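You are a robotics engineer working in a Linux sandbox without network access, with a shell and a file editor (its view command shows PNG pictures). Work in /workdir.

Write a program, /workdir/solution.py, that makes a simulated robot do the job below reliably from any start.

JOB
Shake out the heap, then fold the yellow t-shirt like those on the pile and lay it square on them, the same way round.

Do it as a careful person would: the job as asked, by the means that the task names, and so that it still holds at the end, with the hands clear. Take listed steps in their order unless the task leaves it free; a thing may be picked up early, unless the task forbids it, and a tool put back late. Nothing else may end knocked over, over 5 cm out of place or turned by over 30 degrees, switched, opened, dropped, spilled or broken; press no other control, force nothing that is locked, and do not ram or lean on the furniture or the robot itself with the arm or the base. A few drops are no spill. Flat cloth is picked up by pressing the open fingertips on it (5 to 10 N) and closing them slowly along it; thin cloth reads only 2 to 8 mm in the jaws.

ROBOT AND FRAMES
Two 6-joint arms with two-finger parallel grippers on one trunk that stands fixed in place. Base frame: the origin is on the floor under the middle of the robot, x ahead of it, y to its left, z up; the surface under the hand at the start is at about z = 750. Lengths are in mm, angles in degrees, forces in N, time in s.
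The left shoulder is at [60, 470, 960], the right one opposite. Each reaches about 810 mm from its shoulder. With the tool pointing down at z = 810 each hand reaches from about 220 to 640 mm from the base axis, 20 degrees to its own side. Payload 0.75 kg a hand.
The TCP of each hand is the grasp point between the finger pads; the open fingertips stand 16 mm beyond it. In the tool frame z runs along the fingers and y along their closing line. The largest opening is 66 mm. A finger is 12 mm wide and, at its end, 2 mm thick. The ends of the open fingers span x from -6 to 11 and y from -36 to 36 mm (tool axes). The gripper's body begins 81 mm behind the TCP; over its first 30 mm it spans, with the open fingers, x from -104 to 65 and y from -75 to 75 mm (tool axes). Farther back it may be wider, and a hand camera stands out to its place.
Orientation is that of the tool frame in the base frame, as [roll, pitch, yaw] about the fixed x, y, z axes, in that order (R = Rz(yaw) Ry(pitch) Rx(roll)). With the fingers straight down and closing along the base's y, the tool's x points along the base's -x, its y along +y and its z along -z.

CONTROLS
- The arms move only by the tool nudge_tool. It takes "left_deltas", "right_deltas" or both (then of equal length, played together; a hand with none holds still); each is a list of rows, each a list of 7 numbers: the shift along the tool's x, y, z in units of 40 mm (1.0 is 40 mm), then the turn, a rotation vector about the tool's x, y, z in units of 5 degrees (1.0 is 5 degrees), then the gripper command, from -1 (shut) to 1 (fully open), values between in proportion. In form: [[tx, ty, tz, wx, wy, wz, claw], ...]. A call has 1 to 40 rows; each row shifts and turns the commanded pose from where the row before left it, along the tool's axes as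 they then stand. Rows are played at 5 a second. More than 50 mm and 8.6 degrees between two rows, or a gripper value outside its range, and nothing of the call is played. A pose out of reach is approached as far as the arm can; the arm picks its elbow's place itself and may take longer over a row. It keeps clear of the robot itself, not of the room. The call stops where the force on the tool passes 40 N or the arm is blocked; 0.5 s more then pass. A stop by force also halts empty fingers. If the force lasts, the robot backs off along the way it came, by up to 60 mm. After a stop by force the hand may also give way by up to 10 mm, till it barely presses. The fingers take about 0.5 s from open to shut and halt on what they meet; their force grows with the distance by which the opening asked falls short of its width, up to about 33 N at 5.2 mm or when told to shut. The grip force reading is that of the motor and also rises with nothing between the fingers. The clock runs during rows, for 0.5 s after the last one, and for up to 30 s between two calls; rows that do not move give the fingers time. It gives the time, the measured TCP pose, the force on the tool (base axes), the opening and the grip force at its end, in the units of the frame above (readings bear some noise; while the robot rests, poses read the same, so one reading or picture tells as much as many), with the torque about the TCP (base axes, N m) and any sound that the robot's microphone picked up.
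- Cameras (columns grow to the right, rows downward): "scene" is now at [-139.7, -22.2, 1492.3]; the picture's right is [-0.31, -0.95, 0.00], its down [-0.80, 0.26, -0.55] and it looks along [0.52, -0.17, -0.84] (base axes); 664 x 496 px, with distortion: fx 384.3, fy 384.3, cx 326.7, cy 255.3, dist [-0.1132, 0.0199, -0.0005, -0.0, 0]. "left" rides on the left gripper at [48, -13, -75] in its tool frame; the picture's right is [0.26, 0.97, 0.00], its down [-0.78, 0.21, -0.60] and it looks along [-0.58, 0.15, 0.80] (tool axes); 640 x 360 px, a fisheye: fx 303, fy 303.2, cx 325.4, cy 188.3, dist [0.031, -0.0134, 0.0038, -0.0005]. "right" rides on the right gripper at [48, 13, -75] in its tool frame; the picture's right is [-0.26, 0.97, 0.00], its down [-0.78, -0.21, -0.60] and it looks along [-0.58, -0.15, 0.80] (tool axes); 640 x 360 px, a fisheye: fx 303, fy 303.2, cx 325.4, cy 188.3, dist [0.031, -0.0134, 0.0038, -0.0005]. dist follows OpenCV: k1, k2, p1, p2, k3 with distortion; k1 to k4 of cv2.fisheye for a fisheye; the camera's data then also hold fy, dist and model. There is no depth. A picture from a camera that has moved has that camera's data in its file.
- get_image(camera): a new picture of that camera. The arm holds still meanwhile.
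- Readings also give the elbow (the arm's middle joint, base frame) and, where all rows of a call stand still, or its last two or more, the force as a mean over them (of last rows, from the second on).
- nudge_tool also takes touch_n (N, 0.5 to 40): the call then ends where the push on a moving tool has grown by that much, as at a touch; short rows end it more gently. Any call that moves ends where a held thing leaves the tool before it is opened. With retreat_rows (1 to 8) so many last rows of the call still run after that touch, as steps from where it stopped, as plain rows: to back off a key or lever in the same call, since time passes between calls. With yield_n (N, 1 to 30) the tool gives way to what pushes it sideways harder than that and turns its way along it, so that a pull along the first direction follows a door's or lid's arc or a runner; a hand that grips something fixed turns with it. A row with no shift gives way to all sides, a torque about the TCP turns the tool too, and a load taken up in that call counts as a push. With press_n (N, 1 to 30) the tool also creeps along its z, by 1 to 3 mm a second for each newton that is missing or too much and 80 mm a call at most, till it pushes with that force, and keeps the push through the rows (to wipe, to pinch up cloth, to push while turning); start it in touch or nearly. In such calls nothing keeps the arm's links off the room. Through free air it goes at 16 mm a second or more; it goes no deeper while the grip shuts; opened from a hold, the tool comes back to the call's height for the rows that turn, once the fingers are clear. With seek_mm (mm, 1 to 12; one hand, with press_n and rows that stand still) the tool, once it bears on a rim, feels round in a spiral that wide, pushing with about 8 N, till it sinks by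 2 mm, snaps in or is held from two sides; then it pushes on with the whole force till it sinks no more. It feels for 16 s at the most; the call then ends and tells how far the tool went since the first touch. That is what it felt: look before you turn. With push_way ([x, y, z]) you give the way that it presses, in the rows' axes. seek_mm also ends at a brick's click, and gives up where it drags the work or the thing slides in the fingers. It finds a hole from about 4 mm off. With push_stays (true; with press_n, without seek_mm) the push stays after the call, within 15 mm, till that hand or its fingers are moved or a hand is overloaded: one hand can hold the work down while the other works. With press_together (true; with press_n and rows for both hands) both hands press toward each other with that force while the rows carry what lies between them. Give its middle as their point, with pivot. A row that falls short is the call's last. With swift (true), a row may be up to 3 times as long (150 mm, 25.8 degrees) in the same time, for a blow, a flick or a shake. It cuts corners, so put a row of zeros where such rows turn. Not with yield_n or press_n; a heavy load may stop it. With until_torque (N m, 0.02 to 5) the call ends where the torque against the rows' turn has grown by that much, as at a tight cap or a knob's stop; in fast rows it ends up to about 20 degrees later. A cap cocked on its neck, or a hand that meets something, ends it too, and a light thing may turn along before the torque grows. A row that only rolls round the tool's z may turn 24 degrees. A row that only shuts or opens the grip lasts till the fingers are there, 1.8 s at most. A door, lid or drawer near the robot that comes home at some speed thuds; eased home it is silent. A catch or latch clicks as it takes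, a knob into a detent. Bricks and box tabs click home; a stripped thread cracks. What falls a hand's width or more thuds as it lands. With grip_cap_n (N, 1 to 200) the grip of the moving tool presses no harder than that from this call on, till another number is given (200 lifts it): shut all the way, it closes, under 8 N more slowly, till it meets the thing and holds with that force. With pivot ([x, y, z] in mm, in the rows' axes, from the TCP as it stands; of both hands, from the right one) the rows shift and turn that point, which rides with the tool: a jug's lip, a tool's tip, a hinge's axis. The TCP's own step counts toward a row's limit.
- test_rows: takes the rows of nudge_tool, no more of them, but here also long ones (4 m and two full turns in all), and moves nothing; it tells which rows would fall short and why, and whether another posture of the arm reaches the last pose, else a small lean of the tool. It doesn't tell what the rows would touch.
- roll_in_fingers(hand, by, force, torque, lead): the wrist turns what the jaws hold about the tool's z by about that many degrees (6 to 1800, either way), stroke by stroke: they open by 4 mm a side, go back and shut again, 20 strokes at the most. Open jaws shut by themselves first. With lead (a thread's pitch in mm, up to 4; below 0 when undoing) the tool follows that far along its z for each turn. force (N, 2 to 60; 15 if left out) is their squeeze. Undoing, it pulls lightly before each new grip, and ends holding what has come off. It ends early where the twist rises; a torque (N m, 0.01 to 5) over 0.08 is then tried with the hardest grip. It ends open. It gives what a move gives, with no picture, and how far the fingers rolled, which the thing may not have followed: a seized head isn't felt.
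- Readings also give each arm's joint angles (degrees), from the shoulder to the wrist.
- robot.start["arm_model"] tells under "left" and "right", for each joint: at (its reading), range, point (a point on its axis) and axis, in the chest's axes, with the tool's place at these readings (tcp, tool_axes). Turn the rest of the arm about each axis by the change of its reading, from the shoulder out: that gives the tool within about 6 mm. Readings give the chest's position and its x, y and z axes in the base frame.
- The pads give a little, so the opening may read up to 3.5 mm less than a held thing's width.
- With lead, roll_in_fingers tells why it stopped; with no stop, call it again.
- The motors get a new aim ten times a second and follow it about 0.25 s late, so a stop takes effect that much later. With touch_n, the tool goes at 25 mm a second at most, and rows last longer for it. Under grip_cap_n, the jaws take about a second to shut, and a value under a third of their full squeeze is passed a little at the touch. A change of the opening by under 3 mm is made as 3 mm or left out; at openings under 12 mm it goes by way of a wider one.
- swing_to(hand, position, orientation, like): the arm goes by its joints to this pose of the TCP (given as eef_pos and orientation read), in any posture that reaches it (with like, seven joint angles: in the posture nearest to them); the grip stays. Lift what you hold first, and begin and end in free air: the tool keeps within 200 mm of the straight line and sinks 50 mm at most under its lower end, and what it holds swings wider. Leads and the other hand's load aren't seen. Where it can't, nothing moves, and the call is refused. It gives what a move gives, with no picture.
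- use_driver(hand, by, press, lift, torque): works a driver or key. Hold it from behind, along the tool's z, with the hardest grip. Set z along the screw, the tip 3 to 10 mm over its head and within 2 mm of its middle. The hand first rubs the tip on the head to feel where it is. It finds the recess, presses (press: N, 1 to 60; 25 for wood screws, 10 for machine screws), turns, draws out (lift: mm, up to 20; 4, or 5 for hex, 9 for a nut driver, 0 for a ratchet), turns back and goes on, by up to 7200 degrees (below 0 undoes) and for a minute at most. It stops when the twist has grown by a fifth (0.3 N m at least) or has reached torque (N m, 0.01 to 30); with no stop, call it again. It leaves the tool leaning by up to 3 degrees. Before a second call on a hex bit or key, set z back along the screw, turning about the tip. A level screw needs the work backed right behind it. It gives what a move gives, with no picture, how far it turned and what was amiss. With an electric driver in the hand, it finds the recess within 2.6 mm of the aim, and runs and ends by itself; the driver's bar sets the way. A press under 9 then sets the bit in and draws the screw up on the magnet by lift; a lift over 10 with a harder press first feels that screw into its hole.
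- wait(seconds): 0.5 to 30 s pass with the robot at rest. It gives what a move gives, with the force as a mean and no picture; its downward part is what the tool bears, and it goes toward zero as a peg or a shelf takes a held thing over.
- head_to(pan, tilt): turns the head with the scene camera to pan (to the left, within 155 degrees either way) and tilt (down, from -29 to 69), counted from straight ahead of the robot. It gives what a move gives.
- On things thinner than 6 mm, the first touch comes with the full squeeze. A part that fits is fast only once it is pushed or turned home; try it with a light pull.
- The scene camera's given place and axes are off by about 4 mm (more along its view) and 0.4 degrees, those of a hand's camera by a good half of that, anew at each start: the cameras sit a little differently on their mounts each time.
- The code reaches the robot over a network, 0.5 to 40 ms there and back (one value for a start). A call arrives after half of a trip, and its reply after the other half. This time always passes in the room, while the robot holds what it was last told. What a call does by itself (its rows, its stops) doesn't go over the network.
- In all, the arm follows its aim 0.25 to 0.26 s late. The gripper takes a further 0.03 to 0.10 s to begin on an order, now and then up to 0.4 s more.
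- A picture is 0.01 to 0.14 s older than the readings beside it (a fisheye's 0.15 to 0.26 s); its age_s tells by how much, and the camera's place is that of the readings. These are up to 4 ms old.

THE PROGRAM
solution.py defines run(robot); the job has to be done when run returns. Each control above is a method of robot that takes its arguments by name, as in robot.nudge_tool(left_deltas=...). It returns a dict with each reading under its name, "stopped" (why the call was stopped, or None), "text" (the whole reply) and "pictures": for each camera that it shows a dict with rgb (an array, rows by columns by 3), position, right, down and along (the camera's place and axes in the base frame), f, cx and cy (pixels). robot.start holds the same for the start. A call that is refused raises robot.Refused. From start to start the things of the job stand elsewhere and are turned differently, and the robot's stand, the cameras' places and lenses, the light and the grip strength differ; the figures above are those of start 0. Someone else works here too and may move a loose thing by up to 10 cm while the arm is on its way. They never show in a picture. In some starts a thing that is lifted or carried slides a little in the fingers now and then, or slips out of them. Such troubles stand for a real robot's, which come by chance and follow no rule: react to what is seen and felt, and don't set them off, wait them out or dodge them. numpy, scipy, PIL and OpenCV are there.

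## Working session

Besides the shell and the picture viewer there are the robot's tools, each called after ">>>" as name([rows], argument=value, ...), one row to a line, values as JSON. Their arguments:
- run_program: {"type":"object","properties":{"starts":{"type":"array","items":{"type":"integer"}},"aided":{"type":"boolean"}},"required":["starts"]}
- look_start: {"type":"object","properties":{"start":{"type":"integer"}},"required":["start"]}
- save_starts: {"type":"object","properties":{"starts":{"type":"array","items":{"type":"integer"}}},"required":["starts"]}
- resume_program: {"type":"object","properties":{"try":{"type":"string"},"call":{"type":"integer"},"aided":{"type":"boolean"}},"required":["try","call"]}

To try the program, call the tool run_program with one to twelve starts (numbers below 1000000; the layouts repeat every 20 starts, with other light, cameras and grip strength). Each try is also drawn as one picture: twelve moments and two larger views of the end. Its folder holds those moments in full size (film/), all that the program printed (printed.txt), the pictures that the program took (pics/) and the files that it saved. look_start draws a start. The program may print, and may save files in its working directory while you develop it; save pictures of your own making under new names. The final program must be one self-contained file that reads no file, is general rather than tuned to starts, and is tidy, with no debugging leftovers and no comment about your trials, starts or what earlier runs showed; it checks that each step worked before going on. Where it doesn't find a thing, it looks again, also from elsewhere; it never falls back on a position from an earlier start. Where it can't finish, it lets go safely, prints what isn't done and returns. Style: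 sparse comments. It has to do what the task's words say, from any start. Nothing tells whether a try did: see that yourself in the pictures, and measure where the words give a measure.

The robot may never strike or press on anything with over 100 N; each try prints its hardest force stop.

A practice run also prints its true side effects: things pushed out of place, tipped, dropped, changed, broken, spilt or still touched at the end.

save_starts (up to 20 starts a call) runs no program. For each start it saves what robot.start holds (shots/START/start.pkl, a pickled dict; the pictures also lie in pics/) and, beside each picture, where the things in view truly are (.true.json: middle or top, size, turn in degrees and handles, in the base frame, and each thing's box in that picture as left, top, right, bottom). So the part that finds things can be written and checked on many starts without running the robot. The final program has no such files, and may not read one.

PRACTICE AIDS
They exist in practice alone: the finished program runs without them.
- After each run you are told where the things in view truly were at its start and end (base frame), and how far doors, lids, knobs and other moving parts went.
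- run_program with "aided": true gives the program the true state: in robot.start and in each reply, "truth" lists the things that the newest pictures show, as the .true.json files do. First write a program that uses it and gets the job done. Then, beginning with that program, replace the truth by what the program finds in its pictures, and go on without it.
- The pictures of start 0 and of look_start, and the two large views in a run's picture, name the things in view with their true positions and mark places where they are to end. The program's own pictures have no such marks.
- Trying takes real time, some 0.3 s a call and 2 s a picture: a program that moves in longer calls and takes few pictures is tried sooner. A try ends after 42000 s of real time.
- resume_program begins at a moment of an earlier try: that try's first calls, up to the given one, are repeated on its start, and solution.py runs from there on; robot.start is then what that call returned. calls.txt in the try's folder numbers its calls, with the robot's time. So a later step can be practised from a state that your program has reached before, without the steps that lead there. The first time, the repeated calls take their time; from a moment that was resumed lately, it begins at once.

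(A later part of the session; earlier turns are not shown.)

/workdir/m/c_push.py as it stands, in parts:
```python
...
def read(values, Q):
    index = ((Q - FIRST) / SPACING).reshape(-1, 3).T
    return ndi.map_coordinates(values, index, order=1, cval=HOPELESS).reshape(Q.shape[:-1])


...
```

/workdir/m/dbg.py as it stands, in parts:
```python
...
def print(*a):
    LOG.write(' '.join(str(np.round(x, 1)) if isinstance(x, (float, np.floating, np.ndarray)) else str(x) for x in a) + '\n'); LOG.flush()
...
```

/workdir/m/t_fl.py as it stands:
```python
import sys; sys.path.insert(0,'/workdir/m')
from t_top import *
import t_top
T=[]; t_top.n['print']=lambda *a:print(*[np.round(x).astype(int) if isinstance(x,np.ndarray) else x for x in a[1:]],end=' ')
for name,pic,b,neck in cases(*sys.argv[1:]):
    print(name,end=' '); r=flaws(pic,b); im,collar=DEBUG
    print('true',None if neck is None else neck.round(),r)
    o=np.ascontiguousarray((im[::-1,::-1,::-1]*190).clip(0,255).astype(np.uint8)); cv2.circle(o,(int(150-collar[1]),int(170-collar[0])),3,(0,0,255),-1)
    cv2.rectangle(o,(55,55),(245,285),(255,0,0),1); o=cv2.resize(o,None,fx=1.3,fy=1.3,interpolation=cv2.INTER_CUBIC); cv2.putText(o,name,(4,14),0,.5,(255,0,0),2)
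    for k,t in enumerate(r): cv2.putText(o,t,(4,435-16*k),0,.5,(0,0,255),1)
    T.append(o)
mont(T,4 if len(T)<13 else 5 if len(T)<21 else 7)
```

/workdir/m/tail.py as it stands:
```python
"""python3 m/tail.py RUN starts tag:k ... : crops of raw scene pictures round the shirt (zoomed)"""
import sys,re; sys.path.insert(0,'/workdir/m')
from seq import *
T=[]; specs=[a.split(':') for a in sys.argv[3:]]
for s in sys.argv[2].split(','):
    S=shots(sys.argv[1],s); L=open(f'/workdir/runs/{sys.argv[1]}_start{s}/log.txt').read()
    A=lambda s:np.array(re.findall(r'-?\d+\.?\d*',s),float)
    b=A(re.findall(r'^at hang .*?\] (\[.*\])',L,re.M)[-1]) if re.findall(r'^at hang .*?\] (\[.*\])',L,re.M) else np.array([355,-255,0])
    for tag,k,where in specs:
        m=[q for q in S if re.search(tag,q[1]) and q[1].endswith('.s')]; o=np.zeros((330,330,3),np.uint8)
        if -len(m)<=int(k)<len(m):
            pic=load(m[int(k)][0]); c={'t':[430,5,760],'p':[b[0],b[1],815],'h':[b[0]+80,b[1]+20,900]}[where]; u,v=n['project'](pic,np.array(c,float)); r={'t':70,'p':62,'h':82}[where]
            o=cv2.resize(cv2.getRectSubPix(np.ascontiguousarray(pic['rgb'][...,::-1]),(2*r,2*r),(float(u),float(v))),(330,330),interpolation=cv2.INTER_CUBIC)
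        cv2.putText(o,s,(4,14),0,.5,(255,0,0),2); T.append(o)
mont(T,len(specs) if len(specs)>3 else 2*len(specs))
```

>>> run_program(starts=[408,308,302,303,300,404,406,412,405,313,315,319], aided=true)

```text
start 408: the program ran to its end; ended at 185 s after 152 calls; force stops 0; side effects: none; picture: runs/047_start408/film.png
truly, at the start (base frame, mm): t-shirt middle [401.0, -93.0, 780.0], its own corners (two of the hem, then the upper outer ends) [[374.0, -92.0, 762.0], [392.0, -109.0, 751.0], [423.0, -196.0, 751.0], [413.0, 10.0, 766.0]], the middle of its top edge [455.0, -94.0, 752.0], 22% lying open; folded t-shirt middle [468.0, -338.0, 793.0], turned -93.0 degrees; folded t-shirt middle [469.0, -340.0, 772.0], turned -94.0 degrees; shirt board middle [467.0, -337.0, 756.0], turned -93.0 degrees
truly, at the end (base frame, mm): t-shirt middle [433.0, -344.0, 818.0], its own corners (two of the hem, then the upper outer ends) [[458.0, -261.0, 825.0], [491.0, -401.0, 814.0], [502.0, -393.0, 816.0], [490.0, -274.0, 807.0]], the middle of its top edge [558.0, -323.0, 805.0], 30% lying open; folded t-shirt middle [450.0, -343.0, 793.0], turned -85.0 degrees; folded t-shirt middle [453.0, -338.0, 772.0], turned -86.0 degrees; shirt board middle [449.0, -342.0, 756.0], turned -85.0 degrees

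start 308: the program ran to its end; ended at 195 s after 160 calls; force stops 0; side effects: none; picture: runs/047_start308/film.png
truly, at the start (base frame, mm): t-shirt middle [401.0, -93.0, 780.0], its own corners (two of the hem, then the upper outer ends) [[374.0, -93.0, 762.0], [392.0, -110.0, 751.0], [423.0, -196.0, 751.0], [413.0, 10.0, 766.0]], the middle of its top edge [455.0, -95.0, 752.0], 22% lying open; folded t-shirt middle [468.0, -339.0, 793.0], turned -93.0 degrees; folded t-shirt middle [469.0, -340.0, 772.0], turned -94.0 degrees; shirt board middle [467.0, -337.0, 756.0], turned -93.0 degrees
truly, at the end (base frame, mm): t-shirt middle [463.0, -341.0, 818.0], its own corners (two of the hem, then the upper outer ends) [[539.0, -282.0, 810.0], [531.0, -379.0, 815.0], [533.0, -401.0, 814.0], [449.0, -244.0, 826.0]], the middle of its top edge [591.0, -335.0, 805.0], 29% lying open; folded t-shirt middle [487.0, -344.0, 793.0], turned -85.0 degrees; folded t-shirt middle [491.0, -340.0, 772.0], turned -86.0 degrees; shirt board middle [487.0, -343.0, 756.0], turned -85.0 degrees

start 302: the program ran to its end; ended at 223 s after 175 calls; force stops 0; side effects: none; picture: runs/047_start302/film.png
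truly, at the start (base frame, mm): t-shirt middle [489.0, 43.0, 780.0], its own corners (two of the hem, then the upper outer ends) [[464.0, 37.0, 762.0], [485.0, 25.0, 751.0], [540.0, -51.0, 751.0], [473.0, 146.0, 766.0]], the middle of its top edge [543.0, 57.0, 752.0], 22% lying open; folded t-shirt middle [426.0, -332.0, 793.0], turned -120.0 degrees; folded t-shirt middle [426.0, -328.0, 772.0], turned -122.0 degrees; shirt board middle [427.0, -331.0, 756.0], turned -121.0 degrees
truly, at the end (base frame, mm): t-shirt middle [403.0, -354.0, 818.0], its own corners (two of the hem, then the upper outer ends) [[494.0, -332.0, 813.0], [436.0, -441.0, 820.0], [467.0, -393.0, 805.0], [454.0, -304.0, 830.0]], the middle of its top edge [511.0, -395.0, 793.0], 27% lying open; folded t-shirt middle [400.0, -351.0, 793.0], turned -102.0 degrees; folded t-shirt middle [401.0, -355.0, 772.0], turned -104.0 degrees; shirt board middle [400.0, -350.0, 756.0], turned -103.0 degrees

start 303: the program ran to its end; ended at 179 s after 151 calls; force stops 0; side effects: none; picture: runs/047_start303/film.png
truly, at the start (base frame, mm): t-shirt middle [410.0, -9.0, 780.0], its own corners (two of the hem, then the upper outer ends) [[392.0, -28.0, 762.0], [416.0, -27.0, 751.0], [502.0, -63.0, 751.0], [343.0, 70.0, 766.0]], the middle of its top edge [448.0, 31.0, 752.0], 21% lying open; folded t-shirt middle [420.0, -435.0, 793.0], turned -60.0 degrees; folded t-shirt middle [420.0, -437.0, 772.0], turned -62.0 degrees; shirt board middle [419.0, -434.0, 756.0], turned -61.0 degrees
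truly, at the end (base frame, mm): t-shirt middle [418.0, -454.0, 817.0], its own corners (two of the hem, then the upper outer ends) [[470.0, -353.0, 809.0], [495.0, -502.0, 822.0], [487.0, -497.0, 825.0], [435.0, -374.0, 819.0]], the middle of its top edge [530.0, -410.0, 800.0], 29% lying open; folded t-shirt middle [420.0, -453.0, 793.0], turned -64.0 degrees; folded t-shirt middle [421.0, -455.0, 772.0], turned -65.0 degrees; shirt board middle [419.0, -452.0, 756.0], turned -65.0 degrees

start 300: the program ran to its end; ended at 175 s after 146 calls; force stops 0; side effects: none; picture: runs/047_start300/film.png
truly, at the start (base frame, mm): t-shirt middle [338.0, -33.0, 780.0], its own corners (two of the hem, then the upper outer ends) [[312.0, -38.0, 762.0], [333.0, -50.0, 751.0], [383.0, -129.0, 751.0], [327.0, 71.0, 766.0]], the middle of its top edge [391.0, -21.0, 752.0], 22% lying open; folded t-shirt middle [400.0, -419.0, 793.0], turned -99.0 degrees; folded t-shirt middle [401.0, -425.0, 772.0], turned -100.0 degrees; shirt board middle [400.0, -417.0, 756.0], turned -100.0 degrees
truly, at the end (base frame, mm): t-shirt middle [405.0, -423.0, 818.0], its own corners (two of the hem, then the upper outer ends) [[493.0, -374.0, 810.0], [455.0, -502.0, 821.0], [436.0, -489.0, 826.0], [476.0, -384.0, 825.0]], the middle of its top edge [520.0, -456.0, 804.0], 27% lying open; folded t-shirt middle [409.0, -422.0, 793.0], turned -99.0 degrees; folded t-shirt middle [410.0, -427.0, 772.0], turned -101.0 degrees; shirt board middle [409.0, -420.0, 756.0], turned -100.0 degrees

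start 404: the program ran to its end; ended at 178 s after 150 calls; force stops 0; side effects: none; picture: runs/047_start404/film.png
truly, at the start (base frame, mm): t-shirt middle [422.0, 59.0, 780.0], its own corners (two of the hem, then the upper outer ends) [[399.0, 47.0, 762.0], [423.0, 40.0, 751.0], [493.0, -21.0, 751.0], [383.0, 155.0, 766.0]], the middle of its top edge [471.0, 85.0, 752.0], 22% lying open; folded t-shirt middle [456.0, -353.0, 793.0], turned -64.0 degrees; folded t-shirt middle [456.0, -356.0, 772.0], turned -65.0 degrees; shirt board middle [455.0, -352.0, 756.0], turned -65.0 degrees
truly, at the end (base frame, mm): t-shirt middle [441.0, -355.0, 818.0], its own corners (two of the hem, then the upper outer ends) [[495.0, -275.0, 810.0], [522.0, -414.0, 813.0], [517.0, -355.0, 808.0], [461.0, -289.0, 827.0]], the middle of its top edge [559.0, -315.0, 804.0], 29% lying open; folded t-shirt middle [454.0, -358.0, 793.0], turned -69.0 degrees; folded t-shirt middle [455.0, -357.0, 772.0], turned -70.0 degrees; shirt board middle [453.0, -357.0, 756.0], turned -69.0 degrees

start 406: the program ran to its end; ended at 234 s after 184 calls; force stops 0; side effects: none; picture: runs/047_start406/film.png
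truly, at the start (base frame, mm): t-shirt middle [400.0, 84.0, 780.0], its own corners (two of the hem, then the upper outer ends) [[378.0, 69.0, 762.0], [402.0, 65.0, 751.0], [479.0, 12.0, 751.0], [351.0, 175.0, 766.0]], the middle of its top edge [445.0, 114.0, 752.0], 22% lying open; folded t-shirt middle [497.0, -312.0, 793.0], turned -116.0 degrees; folded t-shirt middle [496.0, -307.0, 772.0], turned -117.0 degrees; shirt board middle [497.0, -311.0, 756.0], turned -117.0 degrees
truly, at the end (base frame, mm): t-shirt middle [481.0, -332.0, 818.0], its own corners (two of the hem, then the upper outer ends) [[564.0, -288.0, 813.0], [539.0, -394.0, 811.0], [525.0, -413.0, 817.0], [511.0, -274.0, 826.0]], the middle of its top edge [594.0, -359.0, 790.0], 28% lying open; folded t-shirt middle [478.0, -321.0, 793.0], turned -98.0 degrees; folded t-shirt middle [479.0, -326.0, 772.0], turned -99.0 degrees; shirt board middle [478.0, -318.0, 756.0], turned -98.0 degrees

start 412: the program ran to its end; ended at 214 s after 166 calls; force stops 0; side effects: none; picture: runs/047_start412/film.png
truly, at the start (base frame, mm): t-shirt middle [497.0, 61.0, 780.0], its own corners (two of the hem, then the upper outer ends) [[472.0, 55.0, 762.0], [493.0, 43.0, 751.0], [548.0, -33.0, 751.0], [481.0, 164.0, 766.0]], the middle of its top edge [551.0, 75.0, 752.0], 22% lying open; folded t-shirt middle [419.0, -235.0, 793.0], turned -62.0 degrees; folded t-shirt middle [419.0, -237.0, 772.0], turned -63.0 degrees; shirt board middle [418.0, -234.0, 756.0], turned -63.0 degrees
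truly, at the end (base frame, mm): t-shirt middle [391.0, -230.0, 819.0], its own corners (two of the hem, then the upper outer ends) [[431.0, -162.0, 809.0], [470.0, -258.0, 816.0], [482.0, -247.0, 810.0], [374.0, -144.0, 806.0]], the middle of its top edge [494.0, -167.0, 806.0], 27% lying open; folded t-shirt middle [420.0, -237.0, 793.0], turned -64.0 degrees; folded t-shirt middle [421.0, -240.0, 772.0], turned -65.0 degrees; shirt board middle [419.0, -236.0, 756.0], turned -64.0 degrees

start 405: the program ran to its end; ended at 221 s after 174 calls; force stops 0; side effects: none; picture: runs/047_start405/film.png
truly, at the start (base frame, mm): t-shirt middle [483.0, 81.0, 780.0], its own corners (two of the hem, then the upper outer ends) [[458.0, 71.0, 762.0], [481.0, 63.0, 751.0], [546.0, -4.0, 751.0], [451.0, 180.0, 766.0]], the middle of its top edge [533.0, 103.0, 752.0], 22% lying open; folded t-shirt middle [436.0, -307.0, 793.0], turned -93.0 degrees; folded t-shirt middle [437.0, -309.0, 772.0], turned -94.0 degrees; shirt board middle [435.0, -306.0, 756.0], turned -93.0 degrees
truly, at the end (base frame, mm): t-shirt middle [458.0, -297.0, 818.0], its own corners (two of the hem, then the upper outer ends) [[531.0, -238.0, 811.0], [544.0, -355.0, 812.0], [531.0, -321.0, 816.0], [499.0, -254.0, 820.0]], the middle of its top edge [567.0, -279.0, 792.0], 27% lying open; folded t-shirt middle [449.0, -294.0, 793.0], turned -81.0 degrees; folded t-shirt middle [452.0, -287.0, 772.0], turned -82.0 degrees; shirt board middle [448.0, -293.0, 756.0], turned -82.0 degrees

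start 313: the program ran to its end; ended at 201 s after 165 calls; force stops 0; side effects: none; picture: runs/047_start313/film.png
truly, at the start (base frame, mm): t-shirt middle [505.0, 41.0, 780.0], its own corners (two of the hem, then the upper outer ends) [[479.0, 39.0, 762.0], [498.0, 24.0, 751.0], [541.0, -59.0, 751.0], [504.0, 145.0, 766.0]], the middle of its top edge [560.0, 47.0, 752.0], 22% lying open; folded t-shirt middle [471.0, -340.0, 793.0], turned -66.0 degrees; folded t-shirt middle [472.0, -341.0, 772.0], turned -68.0 degrees; shirt board middle [470.0, -339.0, 756.0], turned -67.0 degrees
truly, at the end (base frame, mm): t-shirt middle [470.0, -355.0, 818.0], its own corners (two of the hem, then the upper outer ends) [[527.0, -250.0, 811.0], [546.0, -425.0, 815.0], [498.0, -406.0, 823.0], [467.0, -253.0, 836.0]], the middle of its top edge [594.0, -344.0, 805.0], 29% lying open; folded t-shirt middle [476.0, -343.0, 793.0], turned -66.0 degrees; folded t-shirt middle [477.0, -344.0, 772.0], turned -67.0 degrees; shirt board middle [475.0, -342.0, 756.0], turned -67.0 degrees

start 315: the program ran to its end; ended at 183 s after 150 calls; force stops 0; side effects: none; picture: runs/047_start315/film.png
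truly, at the start (base frame, mm): t-shirt middle [384.0, 27.0, 780.0], its own corners (two of the hem, then the upper outer ends) [[360.0, 16.0, 762.0], [383.0, 9.0, 751.0], [450.0, -56.0, 751.0], [349.0, 125.0, 766.0]], the middle of its top edge [433.0, 51.0, 752.0], 22% lying open; folded t-shirt middle [485.0, -301.0, 793.0], turned -60.0 degrees; folded t-shirt middle [485.0, -303.0, 772.0], turned -61.0 degrees; shirt board middle [484.0, -300.0, 756.0], turned -60.0 degrees
truly, at the end (base frame, mm): t-shirt middle [464.0, -271.0, 818.0], its own corners (two of the hem, then the upper outer ends) [[485.0, -155.0, 808.0], [537.0, -302.0, 827.0], [541.0, -285.0, 826.0], [462.0, -188.0, 825.0]], the middle of its top edge [574.0, -221.0, 801.0], 27% lying open; folded t-shirt middle [472.0, -275.0, 793.0], turned -59.0 degrees; folded t-shirt middle [471.0, -277.0, 772.0], turned -60.0 degrees; shirt board middle [470.0, -274.0, 756.0], turned -59.0 degrees

start 319: the program ran to its end; ended at 192 s after 159 calls; force stops 0; side effects: none; picture: runs/047_start319/film.png
truly, at the start (base frame, mm): t-shirt middle [450.0, -186.0, 780.0], its own corners (two of the hem, then the upper outer ends) [[423.0, -186.0, 762.0], [441.0, -203.0, 751.0], [472.0, -290.0, 751.0], [462.0, -83.0, 766.0]], the middle of its top edge [504.0, -188.0, 752.0], 22% lying open; folded t-shirt middle [401.0, -467.0, 793.0], turned -90.0 degrees; folded t-shirt middle [403.0, -467.0, 772.0], turned -91.0 degrees; shirt board middle [401.0, -466.0, 756.0], turned -91.0 degrees
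truly, at the end (base frame, mm): t-shirt middle [377.0, -468.0, 815.0], its own corners (two of the hem, then the upper outer ends) [[465.0, -379.0, 816.0], [443.0, -559.0, 809.0], [422.0, -517.0, 815.0], [419.0, -420.0, 813.0]], the middle of its top edge [498.0, -494.0, 801.0], 32% lying open; folded t-shirt middle [385.0, -464.0, 793.0], turned -98.0 degrees; folded t-shirt middle [386.0, -469.0, 772.0], turned -99.0 degrees; shirt board middle [385.0, -462.0, 756.0], turned -99.0 degrees
```

```bash
cd /workdir; python3 m/t_fl.py 047; python3 m/t_land.py 047; for d in runs/047_start*; do echo "== $d"; grep -E "^(Not done|Trying|over pile|at hang|packet|SHORT)" $d/log.txt | cut -c1-170; done
```

```text
047_300 [ 0 -6 12  0] [ 3  2 12  0] 7693 41 [ 61 -20] [-8 -3 -1] true [116. -16.] []
047_302 [  4 -10  -4   2] [5 2 2 1] 7828 24 [ 73 -26] [-11  -8   2] true [118. -19.] []
047_303 [ 6 -4  4  4] [8 1 3 3] 8144 27 [ 65 -10] [-3 -6  0] true [118.  -9.] []
047_308 [ 0  6 14 -2] [8 3 3 2] 8011 0 [51  0] [ 11 -23   2] true [104.  -1.] []
047_313 [ 6  2  2 14] [7 6 6 6] 7859 44 [ 57 -46] [-16  -1   2] true [109. -48.] ['its collar is off the middle']
047_315 [  0  -8  12 -10] [4 1 9 2] 7770 4 [ 65 -14] [ 5 -5  2] true [116.  -8.] []
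047_319 [ 6 -4 12 12] [5 3 4 3] 7811 0 [ 67 -14] [-26 -31   0] true [117. -14.] []
047_404 [ 0  0 12  2] [4 1 8 8] 8230 0 [57  2] [  0 -16  -1] true [114.   1.] []
047_405 [  2 -12  -6   0] [4 2 1 2] 8074 349 [73 -6] [-15   1   0] true [120.  -3.] []
047_406 [  8 -10   0  14] [1 1 6 4] 7686 251 [ 75 -34] [ 5 -4  0] true [121. -24.] ['its collar is off the middle']
047_408 [2 6 2 6] [4 0 4 1] 8023 0 [53 10] [  0 -26   2] true [110.   9.] []
047_412 [ -2   8  14 -12] [10  3  9  1] 7621 90 [47 24] [11 19 -3] true [98. 29.] []
047 300 hd 22 est [ 4 -1] | low hemL  118   43  830  hemR  137  -65  848  neck  159  -18  793 | end hemL   60 -120  hemR  -22 -224  neck   54 -206 | beyond [ 0 -5 11  0] col [ 61 -20]
047 302 hd  6 est [ 5 -1] | low hemL  114   30  823  hemR  124  -86  857  neck  160  -13  781 | end hemL  102 -109  hemR   33 -211  neck  112 -173 | beyond [ 4 -9 -4  2] col [ 73 -26]
047 303 hd  4 est [ 3 -3] | low hemL  121   34  808  hemR  123  -77  865  neck  150  -29  787 | end hemL   94 -112  hemR  108 -263  neck  150 -173 | beyond [ 5 -4  3  4] col [ 65 -10]
047 308 hd 24 est [0 6] | low hemL  109   36  840  hemR  116  -43  857  neck  139    1  803 | end hemL   83  -31  hemR   36 -116  neck  109 -101 | beyond [ 0  5 13 -2] col [51  0]
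047 313 hd 29 est [ 4 -9] | low hemL  123   33  814  hemR  115  -94  853  neck  175  -58  811 | end hemL   87  -16  hemR   18 -178  neck  100 -130 | beyond [ 5  1  1 14] col [ 57 -46]
047 315 hd 31 est [3 1] | low hemL  120   67  829  hemR  119  -68  863  neck  150   -8  789 | end hemL   74   94  hemR   43  -58  neck  116   -8 | beyond [  0  -7  12 -10] col [ 65 -14]
047 319 hd 17 est [7 3] | low hemL  126   72  828  hemR  125  -74  842  neck  148  -29  789 | end hemL   54 -129  hemR  -19 -295  neck   52 -249 | beyond [ 5 -3 11 12] col [ 67 -14]
047 404 hd 28 est [ 4 -5] | low hemL  110   44  822  hemR  119  -80  866  neck  151  -30  793 | end hemL   68  -39  hemR   26 -175  neck  106 -105 | beyond [ 0  0 11  1] col [57  2]
047 405 hd 29 est [8 4] | low hemL  125   30  816  hemR  140  -78  832  neck  161  -11  780 | end hemL  111   -7  hemR   65 -116  neck  122  -61 | beyond [  2 -11  -5   0] col [73 -6]
047 406 hd 22 est [ 8 -3] | low hemL  122   34  825  hemR  121  -44  830  neck  144  -19  780 | end hemL   83  -94  hemR   20 -183  neck   85 -171 | beyond [ 8 -9  0 14] col [ 75 -34]
047 408 hd 25 est [12  1] | low hemL  125   74  874  hemR  123  -59  859  neck  154  -10  794 | end hemL   36   -3  hemR    7 -144  neck  101 -102 | beyond [2 5 2 5] col [53 10]
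047 412 hd 32 est [-1  4] | low hemL  102   32  856  hemR  122  -55  835  neck  164    8  806 | end hemL   54  121  hemR   36   19  neck  105   83 | beyond [ -2   8  13 -11] col [47 24]
== runs/047_start300
over pile left [-2.2  1.  -0.1 -2.1 -1.7 -2.5]
over pile right [ 0.3 -4.7  1.7 -0.2 -0.7 -0.9]
packet [284.7  11.6] 1.8 held [213.1  58.9 215.  -58.9] error [-5.1 -0.7 -1.7  5.2]
at hang [ 396.  -286.    21.5] [ 396.  -286.    21.5]
SHORT left 6 [ 244.  -279.9  836.6]
== runs/047_start302
over pile left [  8.2   3.6 -11.2  -0.1   0.5  -1.2]
over pile right [ 3.6 -4.1 -4.9 -1.2 -0.1 -2.3]
packet [297.5   2. ] 2.0 held [207.5  59.5 211.4 -57.8] error [ 2.  -1.  -1.6  2.4]
at hang [ 386.  -235.     5.5] [ 386.  -235.     5.5]
== runs/047_start303
over pile left [ 1.5 -4.4  5.  -3.1  2.5  1.7]
over pile right [ 2.  -2.3 -0.5  0.2  0.4 -2.4]
packet [280.   -0.3] 6.5 held [204.   49.7 214.7 -53.9] error [ 0.2  0.1 -1.2  3.1]
at hang [ 371.  -250.     3.5] [ 371.  -250.     3.5]
== runs/047_start308
over pile left [-17.5   5.4   8.   -2.   -3.4  -3.2]
over pile right [ 7.1  5.   4.1  2.1  0.8 -5.6]
packet [305.9   6.6] 4.0 held [207.1  56.4 204.9 -56.5] error [ 3.6 -6.2 -2.2 -1.7]
SHORT left 15 [ 557.5 -169.6 1026.1]
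at hang [ 450. -281.   24.] [ 450. -281.   24.]
SHORT left 15 [ 564.8 -166.4  971.1]
SHORT left 18 [ 566.2 -170.1  941. ]
SHORT left 9 [ 521.4 -190.   910.2]
SHORT left 3 [ 474.8 -209.5  885.1]
SHORT left 6 [ 430.  -229.5  854.3]
SHORT left 15 [ 380.4 -249.   816. ]
SHORT left 21 [ 346.8 -264.   810.4]
SHORT left 15 [ 344.9 -264.8  826.4]
SHORT left 18 [ 309.3 -280.7  822.4]
== runs/047_start313
over pile left [ 5.7 -1.9 -6.4 -0.6  2.1  1.2]
over pile right [  3.4 -11.   -5.8  -0.5  -0.1  -2.9]
packet [298.7 -18. ] 1.3 held [214.5  56.  207.  -56.2] error [ 0.7 -0.2 -7.3  9.6]
at hang [ 447. -287.   29.] [ 447. -287.   29.]
SHORT left 18 [ 343.7 -269.9  828.9]
SHORT left 24 [ 317.3 -286.5  827.4]
SHORT left 18 [ 315.5 -287.4  843.4]
SHORT left 27 [ 281.4 -306.3  839.4]
Not done: the shirt does not lie as it should: its collar is off the middle
== runs/047_start315
over pile left [ 5.3 -0.5 -9.9  1.9  0.7  1.1]
over pile right [ 4.3 -2.8 -0.5 -0.3  0.5 -2.5]
packet [290.3   4.9] -3.0 held [214.6  61.  212.4 -57.3] error [ 4.9 -5.3  0.4  0.6]
at hang [ 474.  -273.    30.5] [ 473. -273.   31.]
SHORT left 12 [ 371.3 -257.7  835.1]
SHORT left 18 [ 342.3 -275.8  834.9]
SHORT left 15 [ 340.6 -276.8  850.9]
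SHORT left 24 [ 307.2 -296.9  846.9]
== runs/047_start319
over pile left [ 0.8  3.5  0.3 -0.6 -3.3 -2.9]
over pile right [11.5 -0.8  2.1  1.1 -1.5 -4. ]
packet [ 3.005e+02 -3.000e-01] 1.6 held [208.8  69.7 213.2 -69. ] error [ 6.2 -8.1 -3.2 -0.4]
at hang [ 382.  -268.    17.5] [ 382.  -268.    17.5]
== runs/047_start404
over pile left [-6.4 -3.2 -1.1  0.4 -2.7 -2.3]
over pile right [ 3.  -7.4  1.9  1.4  0.5 -2.1]
packet [285.5   2.1] -2.3 held [215.6  56.6 212.5 -58.7] error [ 5.4 -2.7  0.7  5.8]
at hang [ 420. -277.   28.] [ 420. -277.   28.]
SHORT left 3 [ 260.5 -285.7  834.6]
== runs/047_start405
over pile left [-7.9  7.9 -2.5  0.3 -1.9  0. ]
over pile right [ 0.5 -2.6 -2.1 -2.2 -1.2  0.3]
packet [295.8   4.6] 2.4 held [206.2  57.8 212.2 -58.7] error [ 3.7  2.3 -1.5  2. ]
at hang [ 438.  -281.    28.5] [ 438.  -281.    28.5]
SHORT left 12 [ 360.3 -261.1  833.7]
SHORT left 18 [ 332.2 -275.7  825.3]
SHORT left 15 [ 330.4 -276.7  841.3]
SHORT left 21 [ 296.2 -295.3  837.3]
== runs/047_start406
over pile left [-4.6 -1.6  2.5 -2.4 -1.8 -0.7]
over pile right [ 7.9  1.2  0.7  1.8  0.8 -2. ]
packet [300.3   2.1] 0.2 held [205.   59.3 203.2 -56. ] error [ 0.   1.1 -3.8  1.4]
at hang [ 459. -235.   22.] [ 459. -235.   22.]
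Not done: the shirt does not lie as it should: its collar is off the middle
== runs/047_start408
over pile left [-6.7 -3.5  5.2 -2.2 -3.3 -2.6]
over pile right [17.7 -3.1  0.2  1.6  1.2 -5.2]
packet [303.1  -2.1] -1.1 held [217.1  60.7 218.4 -60. ] error [ -6.8 -10.1 -11.4  -1.4]
at hang [ 435. -272.   25.] [ 435. -272.   25.]
== runs/047_start412
over pile left [-13.4   0.9 -12.2   5.4  -6.1  -2.9]
over pile right [-2.2  4.4 -0.9 -0.5  1.5  2. ]
packet [291.4 -14.7] 5.6 held [209.1  62.5 212.3 -61.3] error [  4.4 -10.9   7.9   6.6]
at hang [ 448.  -290.    31.5] [ 448.  -290.    31.5]
SHORT left 3 [ 412.6 -237.5  865.8]
SHORT left 18 [ 368.9 -264.1  836.4]
SHORT left 27 [ 333.6 -285.1  829.7]
SHORT left 21 [ 331.9 -286.2  845.7]
SHORT left 33 [ 298.7 -306.5  841.7]
```

View /workdir/tmp/o.png

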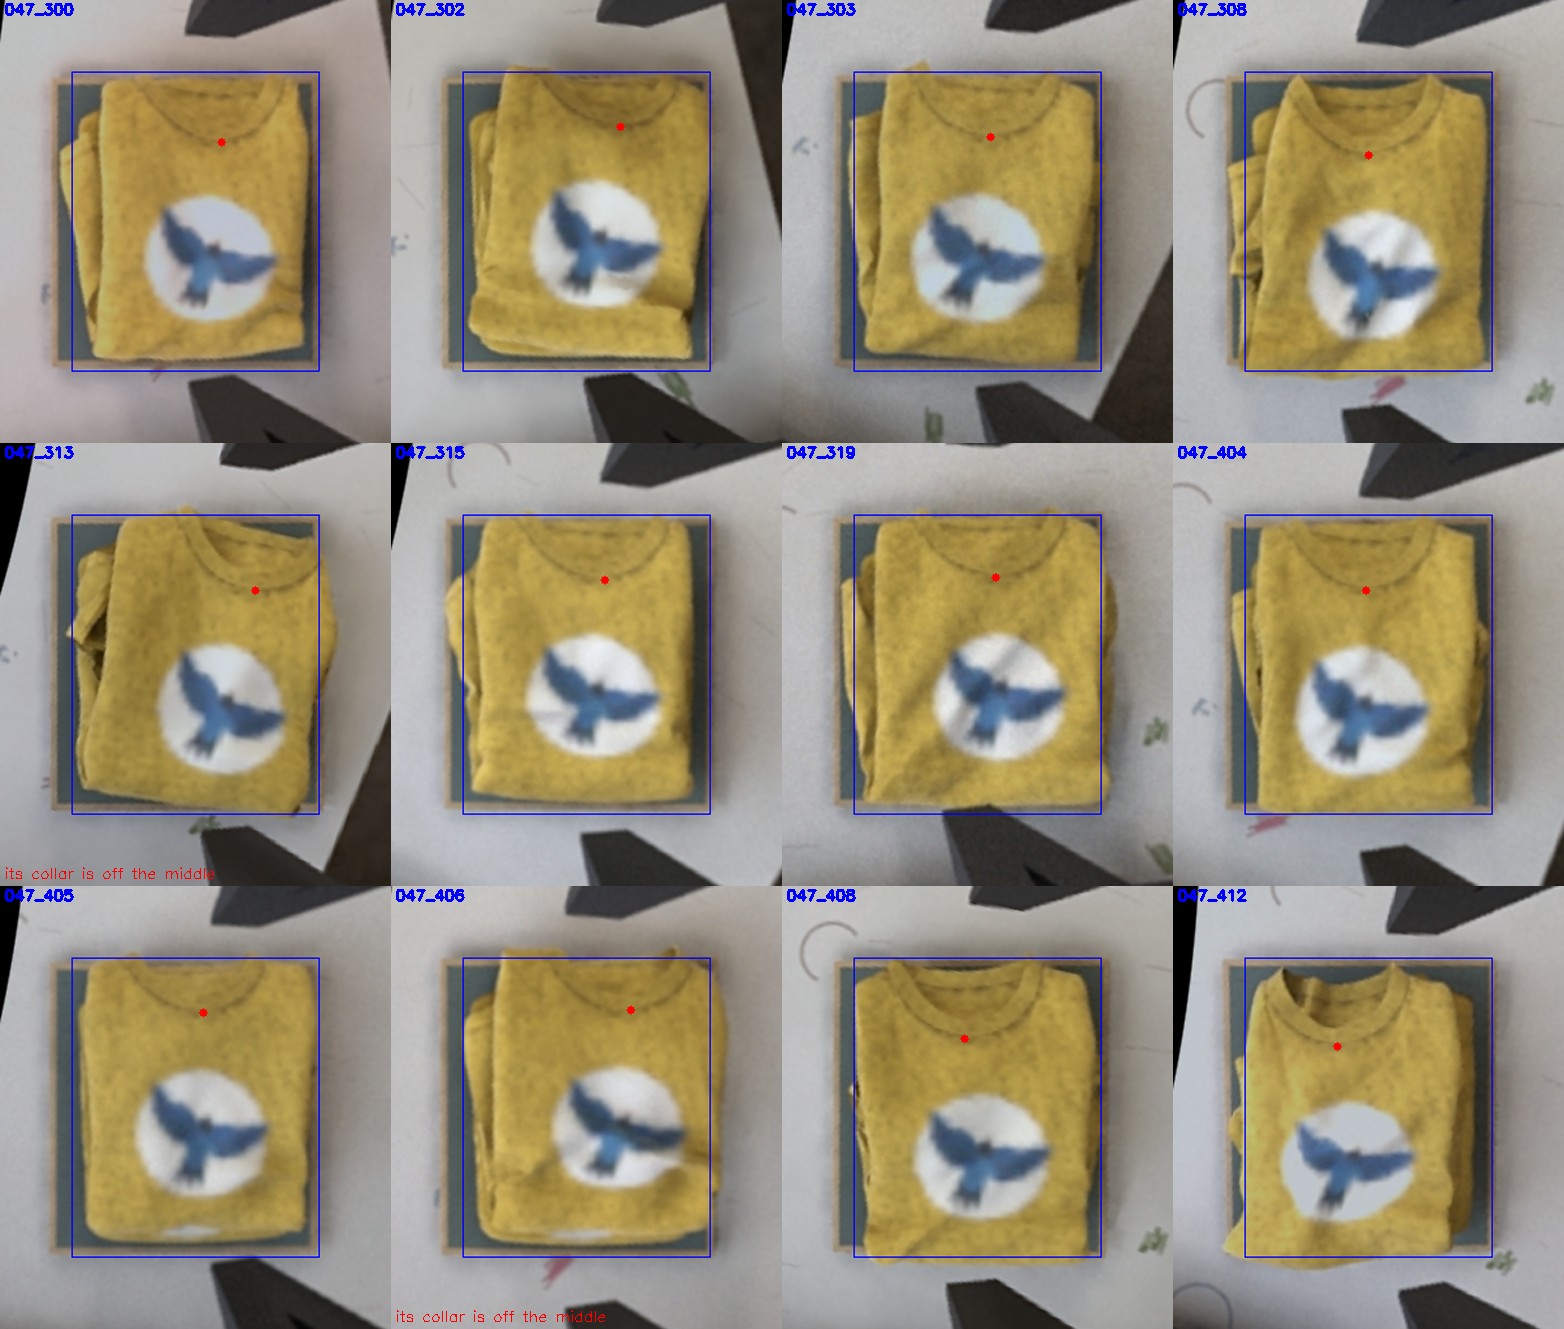

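```bash
cd /workdir; cat > m/t_splay.py <<'E'
"""hem layer against chest layer, stage by stage"""
import sys,re,glob,numpy as np
A=lambda s:np.array(re.findall(r'-?\d+\.?\d*(?:e[-+]\d+)?',s),float)
def loc(p,b):
    c,s=np.cos(np.radians(b[2])),np.sin(np.radians(b[2])); d=p[...,:2]-b[:2]
    return np.stack([d[...,0]*c+d[...,1]*s,-d[...,0]*s+d[...,1]*c,p[...,2]],-1)
R=[]
for d in sorted(sum([glob.glob(f'/workdir/runs/{r}_start*') for r in sys.argv[1:]],[])):
    L=open(d+'/log.txt').read().split('\n')
    prevT=lambda i:A([x for x in L[:i] if x.startswith('    T ')][-1])[:15].reshape(5,3)
    for i,l in enumerate(L):
        if not l.startswith('packet'): continue
        b=A([x for x in L[:i] if x.startswith('board')][-1].split('true')[1]); p=A(l)
        j=max(k for k in range(i) if L[k].startswith('strip')); st=A(L[j]); T=[]; lk=None
        for x in L[i+1:]:
            if x.startswith('    T '): T.append(A(x)[:15].reshape(5,3))
            if x.startswith('looks'): lk=A(x); break
            if x.startswith('packet'): break
        if lk is None or len(T)<6: continue
        s0=loc(prevT(j),st[:3]); s1=loc(prevT(i),p[:3]); h=loc(T[0],b); e=loc(T[5],b)
        if abs(s0[0,0])>60: continue
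        sp=lambda t:(t[0,1]+t[1,1])/2-t[4,1]
        al=[A(x) for x in L[j:i] if x.startswith('   align') and 'None' not in x]
        wid=np.array(st[3:13]).reshape(5,2)
        row=[sp(s0),s0[4,1],sp(s1)-sp(s0),sp(h)-sp(s0),sp(e)-sp(s0),h[4,1],e[4,1],p[3]-p[5],p[4]+p[6],p[2]-st[2],s1[0,0]-s1[1,0],h[0,2]-h[1,2],wid[3,0]-wid[3,1],wid[4,0]-wid[4,1],s1[4,1],lk[2],lk[3],lk[6],lk[7]]
        R.append([d[-12:-9]=='044']+row); print(d[-12:].replace('_start',' '),' '.join('%6.0f'%x for x in row))
print('       ',' '.join('%6s'%x for x in 'mid0 neck0 table hang end neckH neckE dHeld sumAcr dA dHemU dHemZ dW310 dW385 neck1 byL byR spL spR'.split()))
R=np.array(R,float)
for k in (1,0):
    if (R[:,0]==k).any(): print('mean   ',' '.join('%6.0f'%x for x in R[R[:,0]==k,1:].mean(0))); print('sd     ',' '.join('%6.0f'%x for x in R[R[:,0]==k,1:].std(0)))
np.save('/workdir/tmp/splay.npy',R)
Z=R[:,1:]-np.array([R[R[:,0]==k,1:].mean(0) for k in R[:,0]]); C=np.corrcoef(Z.T)
for k,n in ((4,'end'),(6,'neckE')): print('corr %-3s'%n[:3],' '.join('%6.2f'%x for x in C[k]))
E
python3 m/t_splay.py 044 047
```

```text
044 400      0      6    -24    -11    -15     -8      1     -6      0     -5    -12    -16      3     -4      1     -0      2      5     13
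044 400    -24     19     -7    -15    -30     21     25     -3      6     -7     -9      2      2      8      5     14     12      7      4
044 401      2      1    -33    -18    -24     17     17     -2     -5     -0    -58    -52      3     -2      2     10      2      7      2
044 401     25    -21    -21    -13    -40    -11     13     -7      5      6    -39    -17     -7     -5    -11     12      6      8     13
044 402     -2     15    -13     -1    -16    -13     -2     -8      3     -8    -32    -10     12     -7      0      6      6      4      6
044 402     10     -2    -11     20     27    -24    -37     -4      4     -5    -16      8      5     -8     -6     14      6     12      4
044 402     -4     10     -1     17     10    -23    -21      3      1     -6    -23    -29      6    -15      2     20     14     11      9
044 403     -1      1    -17    -17    -24     19     22     -8      4     -3    -63    -32      2      2     -6      4      4      2      1
044 403      2     -2    -36    -22    -31    -10     14    -14     -4      8    -46    -38     10     -5      2     16      8      9      4
044 404    -21     23    -21    -22    -25      5     19     -3     -7     -1    -79    -67     10     -1     15     12      6      7      1
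044 404      3      4    -22    -48    -51      9     19     -8     -9      5    -47    -10     18    -22      8     12      8     14      5
044 405     -0     -2    -12    -26    -30     18     20      2     -0     -2     -6     10     -1      6     -6      8     -2     10      7
044 405     25     -9    -27    -26    -35     25     37     -6      2      0    -67    -42      0     -1      1     16    -12      4      3
044 405     -3     17      1     -3     -6     14     15     -1    -17      5    -38      6     17     17     -6     16     -6      2      8
044 406     -6      9    -21     -5    -19     -3     26     -2     -0     -0    -20    -21     -1      1      7      4     -2      2      7
044 406    -10     -1     -8    -13    -35      1     20     -0    -16     -9    -21    -14      2      4     -5     16     14     17     11
044 406    -23     19     -6     -0    -22      2     27      0      2      2    -21    -28      5      8     14     16      6     19      3
044 407     -8      8    -23    -24    -29     15      6     -8     -8     -5    -15     -7      6    -10      4     16      8     13      8
044 407     23     -8    -31    -18    -26     -2      9      3     15      1    -14    -23      1     -6     -2     12      2      4     14
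044 407     34    -20     -8    -40    -42     29     28     -1     12      1    -22     25      2      8    -10     12     -2      1      9
044 408     -9     -6     -0    -29    -48     28     55     -4     -0     -2     22     43      0      1     -7     18     -4      4      4
044 408    -12      1     -1    -26    -50     18     58     -3     -4      4    -10     24      9     -7      2     14      6      6      6
044 408    -13    -10     -9    -46    -62     14     47    -10      0     -3    -15      8      0      4     -9      6     12      3      4
044 408     -1     -7     -8    -14    -21      6     30      4     -5      6    -27     14      6    -29      2      6      6      8      7
044 409     12     -7     -7      5     -8    -20    -13      4      2      0    -24     -1      8      2    -11     -2      0      6      7
044 409      0     -3     -9     -6     -6      0      8     -5      3     -1      2      4      9     -2     -2      2    -12      2      1
044 412      9    -14    -18     -5    -16    -34     -8     -6      3     -2     -2    -16      5     -6    -13     10    -12     11      0
047 300      2      4    -17     -1     15     -6    -24     -2      0     -1    -29    -13     -2      3     -5     12     -0     12      0
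047 302     -3     16    -18    -17      2     -2    -20     -4      2     -4    -53    -28      0      6     -0     -4      2      2      1
047 303     -8     11    -27      9     13    -21    -10    -11     -4      2    -21    -49     -1      0      7      4      4      3      3
047 308     -9     -5      4     -1     17     13     -1      2     -0      4     -7     -6     10     -2     -3     14     -2      3      2
047 313      6      1     -8     16     24    -45    -51      8     -0     -0    -15    -29     15     -2     -0      2     14      6      6
047 315     12     -2    -14     -2     14    -14     -8      2      4     -2    -33    -36      2     -4     -6     12    -10      9      2
047 319      5     -5    -14     19     22    -23    -24     -4      1      2      6     -8      0      4     -6     12     12      4      3
047 404    -14     12      0     17      8    -14     -4      3     -2     -1    -38    -31      3     -2      2     12      2      8      8
047 405     -4      0    -21    -15     -7      1     -7     -6     -1     -0    -17     -7      2     -2     -1     -6     -0      1      2
047 406      1      3      1      5     11     -1    -24      2      3     -0      3      6      2      6     -4      0     14      6      4
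047 408    -11     -0     15     19     10      8     10     -1      1     -0     14     27     -3     10     -6      2      6      4      1
047 412    -14      9     11     -4     -4      9     27     -3      1     -0     -9     26      3     21     -7     14    -12      9      1
          mid0  neck0  table   hang    end  neckH  neckE  dHeld sumAcr     dA  dHemU  dHemZ  dW310  dW385  neck1    byL    byR    spL    spR
mean         0      1    -15    -15    -25      4     16     -3     -0     -1    -26    -10      5     -3     -1     11      3      7      6
sd          14     11     10     16     19     17     21      4      7      4     22     24      5      9      7      6      7      5      4
mean        -3      4     -7      4     10     -8    -11     -1      0     -0    -16    -12      3      3     -2      6      2      6      3
sd           8      7     13     12      9     16     19      5      2      2     19     23      5      7      4      7      8      3      2
corr end   0.10   0.19   0.07   0.87   1.00  -0.59  -0.77   0.31   0.07  -0.22   0.06  -0.19   0.23  -0.12   0.00  -0.02   0.00   0.10   0.00
corr nec  -0.33  -0.03   0.26  -0.60  -0.77   0.77   1.00  -0.15  -0.12   0.28   0.05   0.32  -0.24   0.28   0.07   0.20  -0.25  -0.19  -0.16
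```

```bash
cd /workdir; python3 m/tail.py 047 313,406,412,405 ^look\<turn_onto:0:t ^turn_onto:0:h ^turn_onto:1:h ^turn_onto:2:h ^turn_onto:3:p ^turn_onto:4:p; awk '/^packet/{c++} c==1' runs/047_start313/log.txt | grep -E "^    [lr] " | head -12;  awk '/^packet/{c++} c==1' runs/047_start405/log.txt | grep -E "^    [lr] " | head -8
```

```text
    l [376, 49, 1033] lag [1, 2, -11] F [0, -1, -5] w 7.9 q [35, 57, -60]
    r [367, -72, 1026] lag [-1, -2, -12] F [0, -1, -5] w 7.9 q [21, 70, -52]
    l [522, -170, 1043] lag [1, 2, -5] F [-4, 15, 1] w 7.8 q [-26, 15, 16]
    r [580, -272, 1035] lag [1, 1, -5] F [17, 3, 4] w 7.6 q [33, 94, -110]
    l [526, -169, 990] lag [-2, -1, -3] F [-7, 14, 1] w 7.8 q [-21, 17, 10]
    r [586, -271, 991] lag [0, -2, 6] F [3, 0, 4] w 7.6 q [33, 86, -115]
    l [488, -188, 930] lag [3, 3, -3] F [-8, 16, 1] w 7.8 q [-20, 24, 10]
    r [543, -289, 911] lag [-1, 2, -7] F [11, 2, -2] w 7.6 q [33, 74, -125]
    l [399, -244, 872] lag [7, 1, 3] F [1, -2, 4] w 7.8 q [-18, 16, 23]
    r [460, -339, 868] lag [1, 3, -2] F [10, 2, -2] w 7.6 q [32, 67, -133]
    l [348, -252, 834] lag [11, 2, 5] F [1, 3, 4] w 8.0 q [-26, 18, 32]
    r [412, -358, 833] lag [-1, 7, 0] F [9, 3, -2] w 7.6 q [32, 62, -138]
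    l [369, 77, 1024] lag [-2, 2, -12] F [1, 0, -5] w 6.6 q [37, 54, -64]
    r [373, -58, 1029] lag [-1, -2, -13] F [2, 0, -3] w 6.8 q [21, 72, -51]
    l [531, -165, 1029] lag [2, 3, -7] F [-9, 18, 0] w 6.5 q [-17, 16, 6]
    r [579, -274, 1033] lag [0, 3, -8] F [17, 3, 4] w 6.6 q [33, 94, -110]
    l [531, -165, 977] lag [-5, -2, -3] F [-11, 19, -1] w 6.5 q [-15, 19, 2]
    r [586, -273, 989] lag [0, -1, 3] F [4, 0, 4] w 6.6 q [33, 85, -116]
    l [499, -183, 919] lag [1, 1, -4] F [-9, 20, 1] w 6.5 q [-18, 22, 6]
    r [540, -295, 915] lag [-1, 2, -7] F [12, 2, -1] w 6.6 q [34, 74, -125]
```

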